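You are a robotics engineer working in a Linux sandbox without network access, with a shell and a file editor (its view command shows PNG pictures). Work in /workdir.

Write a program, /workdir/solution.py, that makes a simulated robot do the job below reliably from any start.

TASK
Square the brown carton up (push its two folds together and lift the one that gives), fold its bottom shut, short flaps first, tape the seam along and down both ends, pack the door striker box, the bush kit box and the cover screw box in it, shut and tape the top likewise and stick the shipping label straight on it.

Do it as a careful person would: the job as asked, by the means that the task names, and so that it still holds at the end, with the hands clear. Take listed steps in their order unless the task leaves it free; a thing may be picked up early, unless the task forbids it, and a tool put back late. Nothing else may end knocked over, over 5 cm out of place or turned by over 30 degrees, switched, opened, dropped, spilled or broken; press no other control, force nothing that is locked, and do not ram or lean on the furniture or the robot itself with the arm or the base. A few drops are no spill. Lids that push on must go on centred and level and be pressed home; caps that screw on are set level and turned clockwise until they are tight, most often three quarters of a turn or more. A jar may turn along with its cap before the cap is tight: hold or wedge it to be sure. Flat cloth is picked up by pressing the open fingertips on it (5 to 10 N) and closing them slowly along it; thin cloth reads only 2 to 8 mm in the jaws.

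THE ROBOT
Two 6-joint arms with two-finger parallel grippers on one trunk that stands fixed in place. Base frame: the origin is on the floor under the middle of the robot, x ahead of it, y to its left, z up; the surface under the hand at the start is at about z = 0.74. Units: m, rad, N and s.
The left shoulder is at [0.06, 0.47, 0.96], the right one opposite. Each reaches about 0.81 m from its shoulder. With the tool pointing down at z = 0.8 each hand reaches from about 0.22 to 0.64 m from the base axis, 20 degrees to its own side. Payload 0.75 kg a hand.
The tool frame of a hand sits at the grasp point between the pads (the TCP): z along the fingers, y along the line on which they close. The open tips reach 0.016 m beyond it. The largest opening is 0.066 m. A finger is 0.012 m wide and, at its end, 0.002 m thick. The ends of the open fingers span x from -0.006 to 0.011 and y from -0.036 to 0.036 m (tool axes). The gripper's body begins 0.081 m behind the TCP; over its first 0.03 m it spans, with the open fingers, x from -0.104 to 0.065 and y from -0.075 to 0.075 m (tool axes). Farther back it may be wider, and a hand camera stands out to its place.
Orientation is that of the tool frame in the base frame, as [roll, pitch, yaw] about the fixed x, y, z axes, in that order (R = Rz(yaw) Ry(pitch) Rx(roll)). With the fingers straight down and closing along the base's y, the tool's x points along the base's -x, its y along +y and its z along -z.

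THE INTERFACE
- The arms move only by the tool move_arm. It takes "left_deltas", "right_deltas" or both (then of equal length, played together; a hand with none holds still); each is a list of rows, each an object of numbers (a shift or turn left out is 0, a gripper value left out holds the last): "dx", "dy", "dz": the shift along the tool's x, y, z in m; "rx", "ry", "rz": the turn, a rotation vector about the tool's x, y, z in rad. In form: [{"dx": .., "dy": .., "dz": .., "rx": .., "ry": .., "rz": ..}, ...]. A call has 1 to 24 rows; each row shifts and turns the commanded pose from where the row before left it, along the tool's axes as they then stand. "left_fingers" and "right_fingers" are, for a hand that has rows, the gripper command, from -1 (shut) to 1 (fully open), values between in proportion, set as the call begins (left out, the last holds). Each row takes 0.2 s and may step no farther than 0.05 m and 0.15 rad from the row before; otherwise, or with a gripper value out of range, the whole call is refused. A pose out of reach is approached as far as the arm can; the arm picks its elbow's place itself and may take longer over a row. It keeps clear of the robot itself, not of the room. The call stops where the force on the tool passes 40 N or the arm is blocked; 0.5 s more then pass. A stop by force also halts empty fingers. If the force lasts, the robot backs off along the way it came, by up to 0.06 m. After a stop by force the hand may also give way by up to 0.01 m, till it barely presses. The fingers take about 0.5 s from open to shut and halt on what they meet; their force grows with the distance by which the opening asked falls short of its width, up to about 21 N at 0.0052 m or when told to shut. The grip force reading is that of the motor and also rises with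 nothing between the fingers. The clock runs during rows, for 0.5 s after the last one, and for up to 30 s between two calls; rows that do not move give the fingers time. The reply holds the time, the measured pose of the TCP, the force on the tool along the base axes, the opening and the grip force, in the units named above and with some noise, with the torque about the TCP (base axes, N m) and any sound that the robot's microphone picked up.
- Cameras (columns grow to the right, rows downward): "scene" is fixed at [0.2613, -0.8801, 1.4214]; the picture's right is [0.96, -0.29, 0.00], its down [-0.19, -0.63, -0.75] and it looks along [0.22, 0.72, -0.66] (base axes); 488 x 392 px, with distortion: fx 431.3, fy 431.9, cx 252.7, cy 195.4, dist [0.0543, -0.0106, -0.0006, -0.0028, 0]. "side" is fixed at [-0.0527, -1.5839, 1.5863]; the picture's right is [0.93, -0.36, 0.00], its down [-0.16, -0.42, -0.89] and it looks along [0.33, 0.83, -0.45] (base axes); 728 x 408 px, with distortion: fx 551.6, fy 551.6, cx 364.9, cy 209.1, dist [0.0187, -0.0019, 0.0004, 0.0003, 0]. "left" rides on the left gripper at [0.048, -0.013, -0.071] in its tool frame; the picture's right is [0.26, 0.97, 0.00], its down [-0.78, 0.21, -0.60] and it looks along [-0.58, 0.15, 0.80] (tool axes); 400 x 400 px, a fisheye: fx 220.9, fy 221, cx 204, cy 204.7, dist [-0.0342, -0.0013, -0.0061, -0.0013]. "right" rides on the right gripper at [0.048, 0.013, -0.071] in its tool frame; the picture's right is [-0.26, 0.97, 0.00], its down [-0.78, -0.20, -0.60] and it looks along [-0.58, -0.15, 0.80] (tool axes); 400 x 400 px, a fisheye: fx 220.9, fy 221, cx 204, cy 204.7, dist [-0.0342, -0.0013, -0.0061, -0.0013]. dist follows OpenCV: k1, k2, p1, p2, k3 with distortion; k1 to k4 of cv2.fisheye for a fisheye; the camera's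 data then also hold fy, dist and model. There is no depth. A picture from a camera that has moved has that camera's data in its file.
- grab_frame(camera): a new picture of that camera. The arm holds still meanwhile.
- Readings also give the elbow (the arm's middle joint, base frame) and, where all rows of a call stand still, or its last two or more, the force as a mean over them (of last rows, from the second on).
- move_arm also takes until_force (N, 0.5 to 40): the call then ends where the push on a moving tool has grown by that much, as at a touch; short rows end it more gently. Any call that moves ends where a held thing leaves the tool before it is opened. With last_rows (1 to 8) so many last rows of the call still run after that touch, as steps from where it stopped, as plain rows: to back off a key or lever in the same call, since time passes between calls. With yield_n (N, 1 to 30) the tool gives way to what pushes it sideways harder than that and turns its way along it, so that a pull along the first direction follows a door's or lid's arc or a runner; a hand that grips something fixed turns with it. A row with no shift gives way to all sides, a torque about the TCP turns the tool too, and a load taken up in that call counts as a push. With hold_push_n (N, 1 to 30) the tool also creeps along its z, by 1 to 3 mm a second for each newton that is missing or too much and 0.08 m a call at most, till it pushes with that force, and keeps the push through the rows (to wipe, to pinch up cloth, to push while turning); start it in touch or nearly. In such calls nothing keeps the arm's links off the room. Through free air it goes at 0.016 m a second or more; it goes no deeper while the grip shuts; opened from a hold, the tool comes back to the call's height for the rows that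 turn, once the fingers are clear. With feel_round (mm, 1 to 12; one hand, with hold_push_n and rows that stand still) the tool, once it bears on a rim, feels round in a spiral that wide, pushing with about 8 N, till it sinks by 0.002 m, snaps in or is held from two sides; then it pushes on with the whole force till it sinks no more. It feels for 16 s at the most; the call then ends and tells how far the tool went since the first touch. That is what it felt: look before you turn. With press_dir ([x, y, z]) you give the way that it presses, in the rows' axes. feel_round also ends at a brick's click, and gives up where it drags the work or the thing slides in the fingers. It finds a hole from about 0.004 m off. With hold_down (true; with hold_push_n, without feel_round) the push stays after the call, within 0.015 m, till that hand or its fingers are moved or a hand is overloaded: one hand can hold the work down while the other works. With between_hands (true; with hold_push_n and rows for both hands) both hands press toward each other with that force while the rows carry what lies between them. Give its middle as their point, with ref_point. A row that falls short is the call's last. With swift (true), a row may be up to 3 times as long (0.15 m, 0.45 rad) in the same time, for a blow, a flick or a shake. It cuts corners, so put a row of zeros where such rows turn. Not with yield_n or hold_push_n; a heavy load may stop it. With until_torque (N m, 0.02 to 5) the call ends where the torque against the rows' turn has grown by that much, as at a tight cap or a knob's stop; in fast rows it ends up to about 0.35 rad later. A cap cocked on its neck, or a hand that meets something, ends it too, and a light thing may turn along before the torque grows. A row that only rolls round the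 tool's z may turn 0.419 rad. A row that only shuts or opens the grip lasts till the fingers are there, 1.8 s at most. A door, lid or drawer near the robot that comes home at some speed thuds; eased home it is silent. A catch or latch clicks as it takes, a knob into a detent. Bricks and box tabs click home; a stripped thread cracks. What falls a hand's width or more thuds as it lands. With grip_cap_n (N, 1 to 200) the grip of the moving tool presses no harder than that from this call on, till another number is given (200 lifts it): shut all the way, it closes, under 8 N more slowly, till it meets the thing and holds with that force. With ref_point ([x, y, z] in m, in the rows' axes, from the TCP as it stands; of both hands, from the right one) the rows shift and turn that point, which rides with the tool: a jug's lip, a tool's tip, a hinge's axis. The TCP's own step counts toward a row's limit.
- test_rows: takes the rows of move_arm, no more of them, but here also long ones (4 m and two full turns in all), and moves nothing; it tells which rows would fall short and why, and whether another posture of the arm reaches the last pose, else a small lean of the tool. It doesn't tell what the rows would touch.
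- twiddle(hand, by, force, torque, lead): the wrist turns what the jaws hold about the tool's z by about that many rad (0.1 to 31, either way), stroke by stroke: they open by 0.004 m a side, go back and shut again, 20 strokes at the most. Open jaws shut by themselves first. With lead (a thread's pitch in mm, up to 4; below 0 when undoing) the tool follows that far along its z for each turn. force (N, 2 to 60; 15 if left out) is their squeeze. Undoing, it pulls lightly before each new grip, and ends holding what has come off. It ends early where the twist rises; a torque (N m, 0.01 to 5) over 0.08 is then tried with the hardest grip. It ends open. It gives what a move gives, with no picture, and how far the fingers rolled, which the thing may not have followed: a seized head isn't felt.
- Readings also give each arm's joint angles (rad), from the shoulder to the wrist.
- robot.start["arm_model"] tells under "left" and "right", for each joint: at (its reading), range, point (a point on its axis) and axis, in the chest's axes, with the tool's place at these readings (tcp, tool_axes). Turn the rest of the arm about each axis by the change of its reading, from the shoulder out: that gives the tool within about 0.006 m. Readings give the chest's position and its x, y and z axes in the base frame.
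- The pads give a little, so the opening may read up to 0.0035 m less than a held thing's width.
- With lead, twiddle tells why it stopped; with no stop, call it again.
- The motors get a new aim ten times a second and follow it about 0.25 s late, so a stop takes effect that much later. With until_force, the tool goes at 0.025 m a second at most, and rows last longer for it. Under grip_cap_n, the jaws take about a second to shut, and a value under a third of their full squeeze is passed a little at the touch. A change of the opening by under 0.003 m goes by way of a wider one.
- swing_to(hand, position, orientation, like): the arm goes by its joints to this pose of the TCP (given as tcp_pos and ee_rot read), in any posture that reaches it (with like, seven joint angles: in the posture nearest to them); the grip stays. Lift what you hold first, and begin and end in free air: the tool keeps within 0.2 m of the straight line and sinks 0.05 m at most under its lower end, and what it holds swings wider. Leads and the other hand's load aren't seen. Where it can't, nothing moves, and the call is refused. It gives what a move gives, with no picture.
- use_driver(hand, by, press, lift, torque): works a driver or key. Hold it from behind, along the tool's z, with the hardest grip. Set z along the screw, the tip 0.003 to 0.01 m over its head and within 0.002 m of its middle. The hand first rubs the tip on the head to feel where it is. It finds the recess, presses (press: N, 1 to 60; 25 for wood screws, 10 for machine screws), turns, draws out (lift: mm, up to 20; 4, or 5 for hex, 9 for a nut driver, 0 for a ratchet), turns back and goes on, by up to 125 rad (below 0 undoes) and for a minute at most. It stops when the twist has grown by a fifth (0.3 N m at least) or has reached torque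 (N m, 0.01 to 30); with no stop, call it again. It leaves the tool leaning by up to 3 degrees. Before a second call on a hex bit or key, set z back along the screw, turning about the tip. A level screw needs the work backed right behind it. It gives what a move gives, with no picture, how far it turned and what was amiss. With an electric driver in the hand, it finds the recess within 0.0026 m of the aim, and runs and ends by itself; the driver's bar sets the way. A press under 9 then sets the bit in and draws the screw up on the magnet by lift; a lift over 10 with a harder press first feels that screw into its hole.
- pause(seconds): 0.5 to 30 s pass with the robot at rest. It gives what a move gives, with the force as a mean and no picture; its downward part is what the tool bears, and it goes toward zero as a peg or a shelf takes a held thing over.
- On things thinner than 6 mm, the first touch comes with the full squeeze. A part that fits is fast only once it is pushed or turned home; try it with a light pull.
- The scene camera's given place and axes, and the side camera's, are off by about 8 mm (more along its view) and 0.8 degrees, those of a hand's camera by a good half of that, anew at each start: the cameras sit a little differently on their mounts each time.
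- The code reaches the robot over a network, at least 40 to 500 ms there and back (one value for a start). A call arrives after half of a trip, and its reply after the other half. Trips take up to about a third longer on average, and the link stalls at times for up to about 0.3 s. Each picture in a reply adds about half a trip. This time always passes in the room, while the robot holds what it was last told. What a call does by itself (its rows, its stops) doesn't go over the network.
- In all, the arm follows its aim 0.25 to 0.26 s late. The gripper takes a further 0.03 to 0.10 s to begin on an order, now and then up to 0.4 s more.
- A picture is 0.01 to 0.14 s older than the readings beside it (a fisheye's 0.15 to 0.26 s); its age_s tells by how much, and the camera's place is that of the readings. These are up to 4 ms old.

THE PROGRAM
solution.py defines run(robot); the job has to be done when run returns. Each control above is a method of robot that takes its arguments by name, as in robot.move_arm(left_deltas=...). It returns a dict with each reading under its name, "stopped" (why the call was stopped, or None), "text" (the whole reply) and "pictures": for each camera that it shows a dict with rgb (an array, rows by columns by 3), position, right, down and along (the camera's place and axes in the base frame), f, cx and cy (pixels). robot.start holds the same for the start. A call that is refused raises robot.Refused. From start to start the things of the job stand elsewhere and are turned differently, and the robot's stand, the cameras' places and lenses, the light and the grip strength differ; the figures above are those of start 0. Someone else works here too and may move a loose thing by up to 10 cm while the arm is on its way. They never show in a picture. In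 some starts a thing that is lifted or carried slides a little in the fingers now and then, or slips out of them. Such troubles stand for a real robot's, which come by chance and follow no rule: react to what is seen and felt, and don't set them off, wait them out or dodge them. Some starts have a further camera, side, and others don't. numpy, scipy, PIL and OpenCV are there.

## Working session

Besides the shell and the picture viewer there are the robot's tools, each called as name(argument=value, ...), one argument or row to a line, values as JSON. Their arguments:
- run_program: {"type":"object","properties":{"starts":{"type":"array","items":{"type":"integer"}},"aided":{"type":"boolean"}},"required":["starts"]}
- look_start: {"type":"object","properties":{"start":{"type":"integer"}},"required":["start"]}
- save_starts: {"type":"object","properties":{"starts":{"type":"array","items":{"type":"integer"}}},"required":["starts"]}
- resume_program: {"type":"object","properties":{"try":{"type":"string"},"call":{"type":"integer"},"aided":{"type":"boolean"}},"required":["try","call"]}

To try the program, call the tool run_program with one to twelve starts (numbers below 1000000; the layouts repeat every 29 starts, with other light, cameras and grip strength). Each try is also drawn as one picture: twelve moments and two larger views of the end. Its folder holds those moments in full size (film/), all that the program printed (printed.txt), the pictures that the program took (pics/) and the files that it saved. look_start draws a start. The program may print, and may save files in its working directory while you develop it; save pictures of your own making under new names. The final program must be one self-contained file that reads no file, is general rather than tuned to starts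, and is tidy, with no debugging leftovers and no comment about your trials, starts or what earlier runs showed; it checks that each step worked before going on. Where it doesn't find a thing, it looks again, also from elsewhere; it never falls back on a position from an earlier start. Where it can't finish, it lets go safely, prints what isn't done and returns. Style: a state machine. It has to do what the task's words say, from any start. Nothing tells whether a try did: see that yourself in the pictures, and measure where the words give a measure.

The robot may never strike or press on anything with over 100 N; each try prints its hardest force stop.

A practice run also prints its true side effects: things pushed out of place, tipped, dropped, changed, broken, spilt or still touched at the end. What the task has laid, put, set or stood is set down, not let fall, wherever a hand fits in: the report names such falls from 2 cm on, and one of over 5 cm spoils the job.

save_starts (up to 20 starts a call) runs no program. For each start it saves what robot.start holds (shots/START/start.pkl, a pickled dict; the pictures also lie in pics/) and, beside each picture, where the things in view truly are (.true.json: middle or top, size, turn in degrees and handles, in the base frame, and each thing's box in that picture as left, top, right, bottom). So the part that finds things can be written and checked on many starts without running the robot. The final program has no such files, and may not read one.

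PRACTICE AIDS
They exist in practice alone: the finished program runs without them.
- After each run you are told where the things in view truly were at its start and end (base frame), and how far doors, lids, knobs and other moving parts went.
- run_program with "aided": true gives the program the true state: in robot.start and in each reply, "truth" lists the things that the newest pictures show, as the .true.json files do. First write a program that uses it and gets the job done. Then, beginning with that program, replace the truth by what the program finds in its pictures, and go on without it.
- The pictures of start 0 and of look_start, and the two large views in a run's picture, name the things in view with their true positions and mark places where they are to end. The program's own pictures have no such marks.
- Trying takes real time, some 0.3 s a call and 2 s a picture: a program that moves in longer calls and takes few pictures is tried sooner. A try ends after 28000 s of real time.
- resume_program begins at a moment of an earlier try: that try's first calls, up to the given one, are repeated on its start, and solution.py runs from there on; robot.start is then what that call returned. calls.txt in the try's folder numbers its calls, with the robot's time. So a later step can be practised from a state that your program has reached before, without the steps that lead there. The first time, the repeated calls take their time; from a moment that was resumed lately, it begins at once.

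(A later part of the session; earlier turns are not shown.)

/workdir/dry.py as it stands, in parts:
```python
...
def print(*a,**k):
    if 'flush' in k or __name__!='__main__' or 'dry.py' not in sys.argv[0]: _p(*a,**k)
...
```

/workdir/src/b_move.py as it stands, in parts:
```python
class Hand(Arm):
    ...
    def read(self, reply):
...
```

```bash
cd /workdir; cat src/b_move.py; sed -n 1,192p src/d_room.py
```

```text
class Hand(Arm):
    """An arm in use: what it reads, where it is meant to be and what it was last told."""

    def __init__(self, side, reply):
        super().__init__(side)
        self.carry()
        self.trim = np.zeros(6)
        self.trail = np.zeros(6)
        self.push = np.zeros(3)
        self.read(reply)
        self.goal, self.told = self.q.copy(), self.reading

    def carry(self, held=np.zeros((0, 4)), load=(0.0, (0, 0, 0)), bears_at=TIP):
        """Sets what the hand holds: its shape, its load and the point with which it touches the work."""
        self.held, self.load, self.bears_at = held, load, bears_at

    def read(self, reply):
        s = self.side
        self.reading = Pose(reply[s + '_tcp_pos'], Rotation.from_euler('xyz', reply[s + '_ee_rot']).as_matrix())
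        q = np.delete(np.array(reply[s + '_joint angles'], float), 2)
        J = self.jacobian(q)[:3]
        self.q = q + J.T @ np.linalg.solve(J @ J.T + 0.01 * np.eye(3), self.reading.p - self.read_pose(q).p)
        self.gap = reply[s + '_finger_gap']
        self.force = np.array(reply[s + '_contact_force'], float)

    @property
    def at(self):
        return self.true_pose(self.q)

    @property
    def aim(self):
        return self.true_pose(self.goal).pushing(self.push)

    @property
    def busy(self):
        return len(self.held) > 0 or self.push.any()

    def start_afresh(self):
        """After a stop, the hand is meant to be where it has ended up, and bears on nothing till its next move."""
        self.goal, self.trim, self.trail = self.q.copy(), np.zeros(6), np.zeros(6)
        self.told = self.read_pose(self.q - self.sag(self.q, self.load))

    def command(self, q, push=np.zeros(3)):
        """The pose to ask for so that the joints, moving on from their last goal, come to rest at q."""
        self.trail = np.clip(self.trail + (q - self.goal) / 0.002, -1, 1)
        self.goal, self.push = q, push
        bearing = GIVE * (push @ self.jacobian(q, self.bears_at)[:3])
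        return self.read_pose(q - self.sag(q, self.load) + bearing + STICTION * self.trail + self.trim)


class Body:
    """Moves the two hands along paths of true poses."""

    def __init__(self, robot):
        self.robot = robot
        self.reply, self.heard = robot.start, ''
        self.hands = {side: Hand(side, robot.start) for side in HANDS}
        self.left, self.right = self.hands[LEFT], self.hands[RIGHT]

    def take(self, reply):
        self.reply = reply
        self.heard += reply['text'].partition('heard:')[2].partition('\n')[0]
        for hand in self.hands.values():
            hand.read(reply)
            if reply['stopped']:
                hand.start_afresh()

    def play(self, tracks, grips=None, **options):
        """Runs joint tracks ({hand: [(q, push), ...]}, of one length); False if the robot stopped on the way."""
        poses = {hand: [hand.told] + [hand.command(*step) for step in track] for hand, track in tracks.items()}
        rows = {hand: [] for hand in tracks}
        for i in range(1, len(next(iter(poses.values())))):
            parts = max(int(max(d / 0.049, a / 0.148)) + 1 for d, a in (p[i - 1].apart(p[i]) for p in poses.values()))
            for hand, p in poses.items():
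                for k in range(parts):
                    step = p[i - 1].toward(p[i], k / parts).inv @ p[i - 1].toward(p[i], (k + 1) / parts)
                    values = map(float, [*step.p, *rotvec(step.R)])
                    rows[hand].append(dict(zip(('dx', 'dy', 'dz', 'rx', 'ry', 'rz'), values)))
        for hand, gap in (grips or {}).items():
            options[hand.side + '_fingers'] = float(np.clip(gap / 0.033 - 1, -1, 1))
        for hand, p in poses.items():
            hand.told = p[-1]
        for i in range(0, len(next(iter(rows.values()))), 24):
            deltas = {hand.side + '_deltas': r[i:i + 24] for hand, r in rows.items()}
            self.moved = tracks  # DEV
            self.take(self.robot.move_arm(**deltas, **options))
            if self.reply['stopped']:
                return False
        for hand in tracks:
            if 'out of reach' in self.reply['text'] and not hand.at.near(hand.aim, 0.04, 15):
                hand.start_afresh()
                raise Trouble(f'the {hand.side} hand has left its path')
        return True

    def tracks(self, paths, speed):
        """Joint tracks that follow straight lines through the given poses."""
        paths = {hand: [hand.aim] + (p if isinstance(p, list) else [p]) for hand, p in paths.items()}
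        tracks = {hand: [(hand.goal, hand.push)] for hand in paths}
        for i in range(1, len(next(iter(paths.values())))):
            spans = [p[i - 1].apart(p[i]) for p in paths.values()]
            count = max(int(max(d / (0.2 * speed), a / min(0.14, 1.6 * speed)) - 1e-6) + 1 for d, a in spans)
            for hand, p in paths.items():
                for k in range(count):
                    pose = p[i - 1].toward(p[i], (k + 1) / count)
                    q = hand.follow(pose, tracks[hand][-1][0], hand.bears_at)
                    if q is None:
                        raise Trouble(f'the {hand.side} hand cannot follow its path at {pose.p.round(3)}')
                    tracks[hand].append((q, pose.push))
        return {hand: track[1:] for hand, track in tracks.items()}

    def move(self, paths, speed=0.12, grips=None, **options):
        return self.play(self.tracks(paths, speed), grips, **options)

    def go(self, paths, speed=0.12, grips=None):
        """A move that must not be stopped."""
        if not self.move(paths, speed, grips):
            raise Trouble(f"a move was stopped: {self.reply['stopped']}")

    def grip(self, grips, rows=1, **options):
        return self.play({hand: [(hand.goal, hand.push)] * rows for hand in grips}, grips, **options)

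    def wait(self, seconds):
        self.moved = []  # DEV
        self.take(self.robot.pause(seconds=seconds))

    def settle(self, *hands):
        """Takes out what is left of the servo error of hands that touch nothing."""
        for _ in range(2):
            off = [hand for hand in hands if hand.at.apart(hand.aim)[0] > 0.0015]
            if not off:
                break
            for hand in off:
                hand.trim += np.clip(hand.goal - hand.q, -0.02, 0.02)
            self.play({hand: [(hand.goal, hand.push)] for hand in off})



# ---------------------------------------------------------------- keeping clear

PALM = np.array([(-0.002, y, -0.084, 0.022) for y in (-0.056, -0.028, 0, 0.028, 0.056)] + [
    (-0.013, 0, -0.113, 0.03), (-0.095, 0, -0.114, 0.032), (0.05, 0, -0.079, 0.024), (0, 0, -0.15, 0.036)])
FINGER = np.array([(0.0025, 0.002, 0.008, 0.008), (0.003, 0.008, -0.015, 0.014), (0.003, 0.016, -0.045, 0.024)])


def balls(frame, shape):
    """A shape, given as rows of (x, y, z, radius), moved into a frame."""
    return np.c_[frame(shape[:, :3]), shape[:, 3]]


def rod(a, b, radius, count):
    return np.c_[np.linspace(a, b, count), np.full(count, radius)]


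def arm_shape(arm, q, gap=OPEN, held=np.zeros((0, 4))):
    elbow, wrist, _, tool = arm.chain(q + arm.zeros)
    finger = FINGER + (0, gap / 2, 0, 0)
    hand = balls(tool, np.vstack([PALM, finger, finger * (1, -1, 1, 1), held]))
    return balls(arm.foot, np.vstack([rod(arm.shoulder, elbow, 0.05, 7), rod(elbow, wrist, 0.042, 8), hand]))


def between(a, b):
    """The clear distance between two shapes."""
    return float((np.linalg.norm(a[:, None, :3] - b[:, :3], axis=2) - a[:, None, 3] - b[:, 3]).min())


class Block:
    """An upright box: its frame lies in the middle of its underside."""

    def __init__(self, frame, size):
        self.frame, self.half = frame, np.array(size) / 2
        self.inward = (frame + Z * self.half[2]).inv

    def distance(self, shape):
        out = np.abs(self.inward(shape[:, :3])) - self.half
        return float((np.linalg.norm(np.maximum(out, 0), axis=1) + np.minimum(out.max(1), 0) - shape[:, 3]).min())

    def footprint(self):
        xs, ys = np.meshgrid(*(np.linspace(-h, h, int(h / 0.01) + 2) for h in self.half[:2]))
        return balls(self.frame, np.c_[xs.ravel(), ys.ravel(), np.tile((0.015, 0), (xs.size, 1))])


class Room(dict):
    """What is in the way: lists of blocks, by name."""

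    def distance(self, shape, but=()):
        return min((b.distance(shape) for name, blocks in self.items() if name not in but for b in blocks), default=1.0)

    def space(self, block, but=()):
        """How far a block that stands on the bench is from the things round it."""
        return self.distance(block.footprint(), ('bench', *but))


FURNITURE = {'bench': [Block(Pose((0.62, 0, 0)), (0.8, 3, BENCH))],
             'walls': [Block(Pose((-0.3, 0, 0)), (0.24, 3, 2)), Block(Pose((1.1, 0, 0)), (0.24, 3, 2))],
             'stand': [Block(Pose((-0.02, 0, 0.76)), (0.43, 1.24, 0.072))]
             + [Block(Pose((0.04, y, 0.83)), (0.2, 0.16, 0.15)) for y in (-0.47, 0.47)]}
UPPER, FORE, PAST_ELBOW, PAST_WRIST, TO_PALM = slice(0, 7), slice(7, 13), slice(7, None), slice(15, None), slice(7, 24)


class Mover(Body):
    """A body that finds its way past the things in the room and past itself."""

    def __init__(self, robot):
        super().__init__(robot)
        self.room, self.margin = Room(FURNITURE), 0.04
        self.dice = np.random.default_rng(0)
        self.rest = {hand: vec(-0.5, -0.65, 2.0, 0, 1.5, 0) for hand in self.hands.values()}

    def other(self, hand):
        return self.left if hand is self.right else self.right

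    def shape(self, hand, q=None, gap=None):
        return arm_shape(hand, hand.goal if q is None else q, hand.gap if gap is None else gap, hand.held)

    def clearance(self, hand, q, others=None, touching=(), gap=None):
        """How far an arm is from the room, itself and the shape `others`; its fingers may touch some things."""
        shape = self.shape(hand, q, gap)
        gaps = [self.room.distance(shape[PAST_ELBOW], touching), between(shape[PAST_WRIST], shape[UPPER]) + 0.02,
                between(shape[PAST_WRIST], shape[FORE]) + 0.045]
        gaps += [block.distance(shape[TO_PALM]) + 0.015 for name in touching for block in self.room.get(name, [])]
        return min(gaps + ([] if others is None else [between(shape, others)]))

    def entry(self, hand, poses, touching=(), gap=None, least=0.003):
        """The best posture in which to begin a path, and its cost: infinite if the path cannot be followed."""
        best = None, np.inf
        for start in hand.solutions(poses[0]) if max(map(hand.stretch, poses)) < 1.02 else []:
            track, lean = hand.rehearse(start, poses, hand.bears_at) or (None, 0)
            if track is not None:
                room = min(self.clearance(hand, q, None, touching, gap) for q in [*track[::2], track[-1]])
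                cost = 0.1 * np.abs(start - hand.goal).sum() + 0.2 * np.abs(np.diff(track, axis=0)).sum() + 30 * lean \
                    + 200 * max(0, 0.015 - room) + 3 * max(0, 0.3 - np.abs(track[:, 4]).min())
                if room > least and cost < best[1]:
                    best = start, cost
        return best

    def route(self, hand, goal, others):
        """Postures that lead to the goal through free air, or None."""
        ends = [(q, self.clearance(hand, q, others) - 0.002) for q in (hand.goal, goal)]

        def free(q):
            need = min(self.margin, *(room + 0.02 * np.abs(q - end)[:5].max() for end, room in ends))
            return self.clearance(hand, q, others) > need

        for attempt in range(400 if ends[1][1] > -0.02 and between(self.shape(hand, goal), others) > 0.005 else 0):
            wild = min(attempt / 60, 1)
            shares = np.sort(self.dice.uniform(-0.3, 1.3, min(attempt, 1 + attempt % 2))).clip(0, 1)
            vias = [hand.goal + (goal - hand.goal) * s - np.eye(6)[1] * self.dice.uniform(0.1, 0.3 + wild)
                    + self.dice.normal(size=6) * vec(0.5, 0, 0.4, 0.5, 0.5, 0.5) * wild for s in shares]
            way = [hand.goal, *(np.clip(q, JOINT_MIN + 0.1, JOINT_MAX - 0.1) for q in vias), goal]
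            if all(map(free, way[1:-1])) and all(map(free, self.dice.permutation(self.steps(hand, way, 0.5)))):
                return way
        return None

    def steps(self, hand, way, pace=1.0):
        """A way by the joints, cut into steps of a row each."""
        found = []
        for a, b in zip(way, way[1:]):
            poses = [hand.read_pose(q) for q in np.linspace(a, b, 7)]
            need = max(max(d / 0.045, turn / 0.14) for d, turn in (p.apart(o) for p, o in zip(poses, poses[1:])))
            found += list(np.linspace(a, b, int(max(6 * need, np.abs(b - a).max() / 0.2) / pace) + 2)[1:])
        return found

    def swing(self, hand, q, splits=2):
        hand.trim = np.zeros(6)
        before = hand.goal, hand.trail
        pose = hand.command(q)
        try:
            reply = self.robot.swing_to(hand=hand.side, position=pose.p.tolist(), like=np.insert(q, 2, 0).tolist(),
                                        orientation=Rotation.from_matrix(pose.R).as_euler('xyz').tolist())
        except self.robot.Refused:
            hand.goal, hand.trail = before
            if splits:
                return self.swing(hand, (hand.goal + q) / 2, splits - 1) and self.swing(hand, q, splits - 1)
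            return self.play({hand: [(step,) for step in self.steps(hand, [hand.goal, q], 0.5)]})
        hand.told = pose
        self.moved = [hand]  # DEV
        self.take(reply)
        return not reply['stopped']

    def run_way(self, hand, way):
        """Goes by rows; only the stretches on which the wrist is nearly straight are swung by the joints."""
        hand.trim, marked = np.zeros(6), [(None, way[0])]
        for leg, ends in enumerate(zip(way, way[1:])):
            for q in self.steps(hand, ends, 0.6 if len(hand.held) else 1):
                marked.append((leg if min(abs(q[4]), abs(marked[-1][1][4])) < 0.3 else None, q))
        stretches = ((leg, [(q,) for _, q in steps]) for leg, steps in groupby(marked[1:], key=first))
        went = all(self.play({hand: track}) if leg is None else self.swing(hand, *track[-1]) for leg, track in stretches)
        if not went or np.abs(hand.q - way[-1]).max() > 0.25:
            hand.goal = hand.q.copy()
            raise Trouble(f'the {hand.side} arm was stopped on its way')

    def travel(self, goals):
        """Brings hands to postures through free air; a hand that is in the way goes to rest."""
        goals, rested = dict(goals), False
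        while goals:
            for hand in list(goals):
                way = self.route(hand, goals[hand], self.shape(self.other(hand)))
                if way:
                    if np.abs(goals.pop(hand) - hand.goal).max() > 1e-3:
                        self.run_way(hand, way)
                    break
            else:
                other = self.other(hand)
                way = None if rested or other.busy else self.route(other, self.rest[other], self.shape(hand))
                if not way:
                    raise Trouble(f'the {hand.side} arm finds no free way')
                self.run_way(other, way)
                rested = True

    def entries(self, paths, touching=()):
        goals = {hand: self.entry(hand, poses, touching, least=-0.02)[0] for hand, poses in paths.items()}
        if any(q is None for q in goals.values()):
            raise Trouble('the work is out of reach')
        return goals

    def enter(self, paths, touching=(), gaps=None):
        """Brings hands to where their paths begin, in postures from which they can follow them.
        An idle hand that is near the other's path goes to rest."""
        if gaps:
            self.grip(gaps)
        goals = self.entries(paths, touching)
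        for hand, poses in paths.items():
            other, postures = self.other(hand), (hand.solve(pose, goals[hand]) for pose in poses)
            if other not in paths and not other.busy \
                    and any(q is not None and between(self.shape(hand, q), self.shape(other)) < 0.025 for q in postures):
                goals = {other: self.rest[other], **goals}
        self.travel(goals)
```

```bash
cd /workdir; for s in 68 123 143 150 171; do echo "== $s"; python3 - <<E
import re
t=open('runs/110_start$s/out.txt').read()
i=t.find('] pack #'); j=t.find('check_tape #',i); k=t.find('take_gun #',j)
print('\n'.join(l[:110] for l in t[j-5:k].split('\n')[:-1] if 'measure' not in l and 'taped' not in l))
E
done; grep -n "" runs/110_start68/moves.txt | sed -n '/#70[0-9] /,/#74[0-9] /p' | cut -c1-170 | head -50
```

```text
== 68
[39] check_tape #688 t1098 r1326
  #697 carton True (375,-88) 27.4 op87 (90,90,90,90) | T yaw-62 tilt90 bbf=90 btf=89.8 fbf=90 ftf=90.3 ltf=90 
  #722 carton True (364,-98) 38.7 op87 (90,90,91,90) | T yaw-51 tilt90 bbf=90 btf=89.8 fbf=90 ftf=90.3 ltf=89.
  #740 carton True (386,-83) -60.1 op89 (90,90,90,90) | T yaw30 tilt90 bbf=90 btf=89.7 fbf=90 ftf=90.2 ltf=89.
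check_tape: the work is out of reach
   at Trouble [('check_tape', 742), ('turn_round', 756), ('clamp_along', 425)]
  #747 T yaw30 tilt90 btf=89.7 ftf=90.2 ltf=89.9 lw=87.7 rtf=89.9 rw=87.7
[40] trouble #747
[41] recover #747 t1168 r1378
== 123
[32] check_tape #656 t1101 r1276
  #665 carton True (377,-85) 28.6 op87 (90,90,90,90) | T yaw-61 tilt90 bbf=90 btf=89.9 fbf=90 ftf=90.3 in[0.37
  #690 carton True (366,-96) 39.2 op88 (90,90,90,90) | T yaw-51 tilt90 btf=89.8 fbf=90 ftf=90.3 in[0.361,-0.09
  #708 carton True (386,-80) -51.1 op88 (90,90,90,90) | T yaw39 tilt90 bbf=90 btf=89.8 fbf=90 ftf=90.2 in[0.38
  #725 carton True (440,-67) -5.4 op89 (90,90,90,90) | T yaw85 tilt90 btf=89.7 fbf=90 ftf=90.2 in[0.435,-0.065
  #745 carton True (379,-87) 29.1 op88 (90,90,90,90) | T yaw119 tilt90 bbf=89.9 btf=89.7 ftf=90.2 in[0.377,-0.
check_tape: the tape has a gap
   at Trouble [('check_tape', 744)]
  #751 T yaw119 tilt90 btf=89.7 fbf=89.9 ftf=90.2 ltf=89.9 lw=88.2 rtf=89.9 rw=88.2
[33] trouble #751
[34] recover #751 t1228 r1378
== 143
[31] check_tape #604 t962 r1080
  #613 carton True (376,-90) 29.4 op88 (91,90,90,90) | T yaw-61 tilt90 btf=90 fbf=90 ftf=90.3 in[0.371,-0.088,
check_tape: the tape has a gap
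   at Trouble [('check_tape', 744)]
  #626 T yaw-61 tilt90 btf=90 fbf=90 ftf=90.3 ltf=90 lw=88.2 rtf=90 rw=88.2
[32] trouble #626
[33] recover #626 t984 r1109
== 150
[31] check_tape #620 t972 r1104
  #629 carton True (377,-86) 29.8 op88 (90,90,90,90) | T yaw-60 tilt90 bbf=90 btf=90 fbf=90 ftf=90.3 in[0.379,
  #654 carton True (364,-96) 39.8 op87 (90,90,90,90) | T yaw-50 tilt90 bbf=90 btf=89.9 fbf=90 ftf=90.3 in[0.36
  #672 carton True (385,-84) -52.5 op89 (90,90,90,90) | T yaw37 tilt90 bbf=90 btf=89.9 fbf=90 ftf=90.3 in[0.38
  #689 carton True (426,-73) 7.6 op88 (90,90,90,90) | T yaw97 tilt90 bbf=90 btf=89.8 fbf=90 ftf=90.2 in[0.429,
  #709 carton True (378,-89) 29.1 op86 (90,90,90,90) | T yaw119 tilt90 bbf=90 btf=89.8 fbf=90 ftf=90.2 in[0.38
check_tape: the tape has a gap
   at Trouble [('check_tape', 744)]
  #715 T yaw119 tilt90 bbf=90 btf=89.8 ftf=90.2 ltf=89.9 lw=88.4 rtf=89.9 rw=88.4
[32] trouble #715
[33] recover #715 t1085 r1218
== 171
[37] check_tape #678 t1097 r1244
  #687 carton True (379,-87) 29.6 op89 (90,90,90,90) | T yaw-60 tilt90 btf=89.9 ftf=90.3 ltf=90 lw=89.5 rtf=90
  #711 carton True (363,-97) 41.0 op89 (90,90,90,90) | T yaw-49 tilt90 btf=89.9 ftf=90.3 ltf=90 lw=89.5 rtf=90
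  #729 carton True (381,-76) -54.0 op90 (90,90,90,90) | T yaw36 tilt90 btf=89.8 ftf=90.2 ltf=89.9 lw=89.5 rtf=
  #746 carton True (440,-64) -12.9 op90 (90,90,90,90) | T yaw77 tilt90 btf=89.8 ftf=90.2 ltf=89.9 lw=89.5 rtf=
  #766 carton True (376,-87) 30.0 op90 (91,90,90,90) | T yaw120 tilt90 btf=89.7 ftf=90.2 ltf=89.9 lw=89.5 rtf=
check_tape: the tape has a gap
   at Trouble [('check_tape', 744)]
  #772 T yaw120 tilt90 btf=89.7 ftf=90.2 ltf=89.9 lw=89.5 rtf=89.9 rw=89.5
[38] trouble #772
[39] recover #772 t1217 r1339
434:  #700 L737 r(464,-259,869)e(1,-2,0)F(-5,-2,1)g65.8 t
435:  #705 L423 l(287,83,869)e(0,1,0)F(2,-4,-1)g0.0 r(464,-259,869)e(1,-1,0)F(-6,-1,1)g0.0 
436:  #706 L426 l(304,78,863)e(0,0,-1)F(-2,3,2)g0.0 t
437:  #707 L426 l(308,74,864)e(-1,0,-2)F(-2,3,1)g0.0 t
438:  #708 L426 r(443,-251,864)e(1,-1,-2)F(6,1,-2)g0.0 t
439:  #709 L427 l(315,45,824)e(0,1,0)F(-2,3,2)g0.0 r(436,-222,824)e(-1,-1,-1)F(0,0,2)g0.0 
440:  #710 L428 r(436,-222,824)e(-1,-1,-2)F(0,-1,1)g0.0 s
441:  #711 L428 r(436,-222,824)e(-2,-1,-2)F(-4,-2,2)g0.0 s
442:  #712 L429 l(292,6,824)e(-4,-2,0)F(-5,7,0)g0.0 r(458,-185,824)e(0,4,1)F(-3,-6,0)g0.0 
443:  #713 L430 l(284,-3,824)e(-3,-3,1)F(-5,8,2)g0.0 r(466,-177,824)e(1,3,2)F(-2,-5,1)g0.0 
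444:  #714 L431 l(259,52,874)e(-1,-1,-1)F(3,-3,-3)g0.0 r(491,-232,874)e(0,-1,-1)F(-1,-2,-3)g0.0 
445:  #715 L754 l(277,47,909)e(-1,0,0)F(-2,0,-2)g0.0 t
446:  #716 L754 l(305,50,986)e(-1,1,-1)F(0,-1,-2)g0.0 t
447:  #719 L754 r(440,-238,995)e(2,-2,-2)F(6,2,1)g0.0 t
448:  #723 L423 l(305,50,986)e(-2,1,2)F(0,0,-3)g0.0 r(440,-238,995)e(1,-2,-2)F(7,1,0)g0.0 
449:  #724 L426 l(453,8,864)e(1,3,2)F(-8,6,0)g0.0 t
450:  #725 L426 r(298,-178,886)e(2,0,-1)F(3,2,-2)g0.0 t
451:  #726 L426 r(275,-205,864)e(0,1,0)F(3,4,0)g0.0 t
452:  #727 L427 l(440,-19,824)e(1,0,2)F(-7,6,0)g0.0 r(288,-178,824)e(-1,-1,-2)F(-2,-3,3)g0.0 
453:  #728 L428 l(440,-19,824)e(2,-1,2)F(2,-2,1)g0.0 r(288,-178,824)e(0,0,-2)F(0,-1,-1)g0.0 s
454:  #729 L428 l(440,-19,824)e(0,0,-2)F(0,0,1)g0.0 r(288,-178,824)e(-2,0,-2)F(-1,0,0)g0.0 s
455:  #730 L429 l(338,-7,824)e(-3,2,-5)F(3,-2,-3)g0.0 r(407,-178,824)e(-3,-1,2)F(-5,-5,2)g0.0 
456:  #731 L430 l(310,-26,824)e(-3,2,-3)F(-4,7,1)g0.0 r(440,-154,824)e(-2,-2,3)F(-3,-6,0)g0.0 
457:  #732 L431 l(285,29,874)e(-3,3,-4)F(4,-4,-2)g0.0 r(465,-209,874)e(1,-6,2)F(-1,0,-4)g0.0 
458:  #733 L756 l(294,32,910)e(-1,-1,-1)F(-1,0,-3)g0.0 t
459:  #734 L756 l(305,50,986)e(-1,-1,0)F(0,0,-2)g0.0 t
460:  #737 L756 r(358,-251,995)e(2,0,0)F(4,1,1)g0.0 t
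461:  #741 L423 l(305,50,986)e(0,-1,1)F(1,-1,-2)g0.0 r(358,-251,995)e(1,-1,0)F(5,1,0)g0.0 
```

```bash
cd /workdir; cat src/g_look.py
```

```text
LOOKS = {GUN: ('red', lying_gun_faces), 'label': ('white', label_faces)}


class Lookout(Mover):
    """A body that looks for the things of the job and keeps track of where they are."""

    def __init__(self, robot):
        super().__init__(robot)
        self.fixed = [camera for camera in ('scene', 'side') if camera in robot.start['pictures']]
        self.mounts, self.places, self.views = {}, {}, []
        self.sizes = {name: size for name, (_, size) in BOXES.items()}
        self.middle, self.opening, self.flaps = None, FLAT, np.zeros(4)

    def note(self, name, place):
        """Records where a thing stands; with None, that it is in the hands."""
        self.places[name] = place
        if place is None:
            self.room[name] = []
        else:
            self.room[name] = [Block(place, self.sizes[name])] if name in BOXES else bulk(name, place, self.height)

    @property
    def height(self):
        return 0 if self.middle is None else self.middle + LONG_HINGE + CARD / 2 + FLAP * max(np.cos(self.flaps).max(), 0)

    def picture(self, camera):
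        if camera in HANDS:
            self.wait(0.5)
        robot_shape = np.vstack([self.shape(hand, hand.q) for hand in self.hands.values()])
        view = View(self.robot.grab_frame(camera=camera)['pictures'][camera], self.hands.get(camera), robot_shape)
        view.pose = self.mounts.get(camera, view.pose)
        return view

    def viewpoints(self, hand, target, distance, slope, but=()):
        """Postures from which a hand's camera sees a point, the handiest first."""
        home, options = hand.heading(target), []
        free_sight = axes(vec(-0.22, -0.06 * hand.sign, 0.97), x=X).T
        for side, rise, roll, far in product((0, -30, 30, -60, 60), (0, -15, 15, -30, 30), (0, -45, 45, -100, 100), (1, 1.3)):
            sight = aim(home + side, slope + rise, roll)
            lens = target - sight[:, 2] * distance * far
            for q in hand.solutions(put(hand.lens.p, lens, sight @ free_sight)) if slope + rise >= 25 else []:
                options.append((abs(side) / 50 + abs(rise) / 12 + 3 * far + 0.5 * np.abs(q - hand.goal).sum(), q, lens))
        for _, q, lens in sorted(options, key=first):
            others = self.shape(self.other(hand)) if self.other(hand).busy else None
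            if abs(q[4]) > 0.35 and self.clearance(hand, q, others) > self.margin + 0.01 \
                    and self.room.distance(rod(lens, target, 0, 12)[:-2], ('bench', 'unseen', *but)) > 0.005:
                yield q

    def look(self, hand, target, distance, slope, but=()):
        q = next(self.viewpoints(hand, target, distance, slope, but), None)
        if q is not None:
            self.travel({hand: q})
        return self.picture(hand.side)

    def nearest_hand(self, point):
        return min(self.hands.values(), key=lambda hand: norm(point - hand.shoulder) + hand.busy)

    def stand_back(self):
        self.travel({hand: q for hand, q in self.rest.items() if not hand.busy})

    def sweep(self, ys=(0.0, 0.25, -0.25, -0.55)):
        """Pictures of the bench from one place after the other."""
        self.stand_back()
        yield from map(self.picture, self.fixed)
        for y, x in product(ys, (0.35, 0.58)):
            target = vec(x, y, BENCH)
            yield self.look(self.nearest_hand(target), target, 0.4, 55, but=self.room)

    def search(self, name, spot, first=()):
        """Finds a thing, looking again and from elsewhere if need be."""
        for view in chain(first, self.sweep()):
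            place = spot(view)
            if place is not None:
                self.note(name, place)
                return place
        raise Trouble(f'the {name} is nowhere to be seen')

    def choose_rest(self, view):
        """Rest postures that hide least of the bench from a fixed camera."""
        bench = level_grid((0.27, -0.65), (0.7, 0.4), 0.04, BENCH).reshape(-1, 3)

        def seen(hand, q):
            view.cover = balls(view.pose.inv, self.shape(hand, q))
            return view.shows(bench).mean() + 0.02 * q[0]

        for hand, rest in self.rest.items():
            self.rest[hand] = max((np.r_[a, rest[1:]] for a in (0.4, 0, -0.4, -0.8, -1.2)), key=lambda q: seen(hand, q))

    def spotter(self, name):
        if name in BOXES:
            return lambda view: spot_box(view, *BOXES[name], self.room.get(GUN, []))
        return {FLAT_CARTON: spot_flat, GUN: spot_gun, 'label': spot_label, 'leaflet': spot_leaflet}[name]

    def measure(self, name, views):
        """Fits a thing in close views, at its known place or else where it is spotted; True if it is there."""
        for guess in chain([self.places[name]], map(self.spotter(name), views)):
            if guess is None:
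                continue
            if name in BOXES:
                colour, upright = BOXES[name]
                fits = [(*fit_place(views, colour, lambda p: cuboid(p, size), guess), size) for size in (upright, upright[[0, 2, 1]])]
                fit, place, size = fits[int(fits[1][0].share > fits[0][0].share + 0.15)]
            elif name == FLAT_CARTON:
                fit, place = fit_flat(views, guess)
            else:
                fit, place = fit_place(views, *LOOKS[name], guess)
            if fit.share > 0.6 and fit.doubt[:2].max() < 0.004:
                if name in BOXES:
                    self.sizes[name] = size
                self.note(name, place)
                return True
        return False

    def sight(self, name):
        """Goes and measures where a thing lies."""
        for _ in range(3):
            if self.places.get(name) is not None:
                flat = name == FLAT_CARTON
                target = self.places[name](HALF_WIDE * flat, 0, FEEDER[2] if name == 'label' else 0.02)
                hands = self.hands.values() if flat else [self.nearest_hand(target)]
                distance = {FLAT_CARTON: 0.33, GUN: 0.27}.get(name, 0.2)
                if self.measure(name, [self.look(hand, target, distance, 60, but=[name]) for hand in hands]):
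                    return self.places[name]
            self.search(name, self.spotter(name))
        raise Trouble(f'the {name} cannot be measured')

    def approaches(self, hand, name):
        """Yields the place of a thing for a hand to go to, till a look from there finds that it has not been moved."""
        confirmed = False
        for _ in range(5):
            place = self.places[name]
            yield place
            if not (self.measure(name, [self.picture(hand.side)]) or confirmed):
                confirmed = self.sight(name).near(place, 0.01, 8)
            elif self.places[name].near(place, 0.01, 8):
                return
        raise Trouble(f'the {name} does not keep its place')

    def sight_fallen_gun(self):
        """Goes and finds the gun's place and rest after it has left the fingers."""
        self.room[GUN] = [Block(on_bench(0.5, -0.6, 0), (0.56, 0.7, 0.16))]
        for view in self.sweep((-0.5, -0.75, -0.25, 0.1)):
            for slope, spot in product((70, 50), (p for p in red_spots(view, 0.001) if norm(p - self.right.shoulder) < 0.72)):
                found = fallen_gun(self.look(self.right, spot, 0.38, slope, [GUN]))
                if found:
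                    self.room[GUN] = [Block(found[0], (0.31, 0.12, balls(found[1], GUN_BALLS)[:, 2:].sum(1).max()))]
                    return found
        raise Trouble('the tape gun is nowhere to be seen')

    def learn_arms(self):
        """Finds the errors of both arms from pictures of the flat carton."""
        place, views = self.places[FLAT_CARTON], []
        for hand in self.hands.values():
            target = place(HALF_WIDE, 0, 0) - Y * hand.sign * 0.04
            postures = most_telling(hand, list(self.viewpoints(hand, target, 0.28, 65, but=[FLAT_CARTON])), 7)
            while postures:
                postures.sort(key=lambda q: -np.abs(q - hand.goal).sum())
                self.travel({hand: postures.pop()})
                views.append(self.picture(hand.side))
            self.travel({hand: self.rest[hand]})
        fit, place = calibrate(views, place, (45, 25, 12, 6, 3))
        fit, place = calibrate(views, right_way_round(views, place), (45, 25, 12, 6, 3, 3))
        if np.sort(fit.shares)[1] < 0.7:
            for hand in self.hands.values():
                hand.set_errors(np.zeros(16))
            raise Trouble('the pictures of the flat carton do not agree')
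        self.note(FLAT_CARTON, place)

    def measure_carton(self, views, loose):
        """Fits the standing carton: its place, how square it is and, within `loose`, its upper flaps."""
        def faces(place, opening=self.opening, flaps=self.flaps):
            lower = np.full(4, 0 if self.middle > UPRIGHT else np.pi / 2)
            return carton_faces(place + Z * self.middle, opening, flaps, lower)

        known = self.places[CARTON]
        spotted = (match(v, colour_mask(v, 'brown'), faces, known.p, 0.16, known.yaw + turns(-60, 61, 6), 0.005, 0.02)[1]
                   for v in views[::-1])
        for guess in chain([known], spotted):
            fit = Fit(views, 'brown', lambda v: faces(on_bench(*v[:3]), v[3], v[4:]),
                      np.r_[flat_values(guess), self.opening, self.flaps], [0.03, 0.03, 0.2, 0.15] + [loose] * 4,
                      (24, 12, 6, 3, 3))
            if fit.share > 0.6:
                self.opening, self.flaps = fit.values[3], fit.values[4:]
                self.note(CARTON, on_bench(*fit.values[:3]))
                return True
        return False

    def sight_carton(self, flaps, loose=0.05):
        """Goes and measures the standing carton, whose upper flaps should be at about these angles."""
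        for slope in (45, 60):
            self.flaps = np.array(flaps) * DEG
            self.note(CARTON, self.places[CARTON])
            target = self.places[CARTON](0, 0, self.height / 2)
            self.views = [self.look(hand, target, 0.33, slope, but=[CARTON]) for hand in self.hands.values() if not hand.busy]
            self.views.append(self.picture('scene'))
            if self.measure_carton(self.views, loose):
                return self.places[CARTON]
        raise Trouble('the carton does not stand as it should')
```

```bash
cd /workdir; export OMP_NUM_THREADS=1 OPENBLAS_NUM_THREADS=1; cat pv.py | head -30; grep -n "check_tape #\|take_gun #" runs/110_start68/out.txt | head -4; ./pv.py 110_68 5 0.8 308-330
```

```text
#!/usr/bin/env python3
# pv.py RUN COLS SCALE n[:x0,y0,x1,y1] ... | a-b | state[:cam] : shows logged pictures by call number
import sys,glob,pickle,numpy as np,cv2,re
from PIL import Image
r=sys.argv[1]; d,=glob.glob(f'/workdir/runs/{r.replace("_","_start")}'+('' if '_' in r else '_*')); L=pickle.load(open(d+'/log.pkl','rb')); ims=[]; k=float(sys.argv[3])
for a in sys.argv[4:]:
    a,_,c=a.partition(':')
    if re.match(r'\d',a): lo,hi=map(int,(a.split('-')*2)[:2]); S=[l for l in L if lo<=l['n']<=hi]
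    else: S=[l for l in L if l['state']==a]
    if c.isalpha(): S=[l for l in S if l['cam']==c]; c=''
    for l in S:
        im=l['pic']['rgb']
        if c: x0,y0,x1,y1=map(int,c.split(',')); im=im[y0:y1,x0:x1]
        z=k*400/im.shape[1]; im=cv2.resize(np.ascontiguousarray(im),None,fx=z,fy=z,interpolation=cv2.INTER_CUBIC if z>1 else cv2.INTER_AREA)
        cv2.putText(im,f"{l['n']} {l['cam']}",(2,12),0,0.45,(255,255,0)); ims.append(im)
cols=min(int(sys.argv[2]),len(ims)); H=max(i.shape[0] for i in ims); W=max(i.shape[1] for i in ims); M=np.zeros((H*-(-len(ims)//cols),W*cols,3),np.uint8)
for n,i in enumerate(ims): M[n//cols*H:n//cols*H+i.shape[0],n%cols*W:n%cols*W+i.shape[1]]=i
Image.fromarray(M).save('/workdir/v/m.png')
31:[10] take_gun #217 t385 r401
67:[16] check_tape #307 t518 r591
77:[19] take_gun #333 t547 r620
114:[25] check_tape #416 t664 r791Traceback (most recent call last):
  File "/workdir/./pv.py", line 12, in <module>
    im=l['pic']['rgb']
       ~^^^^^^^
KeyError: 'pic'
```

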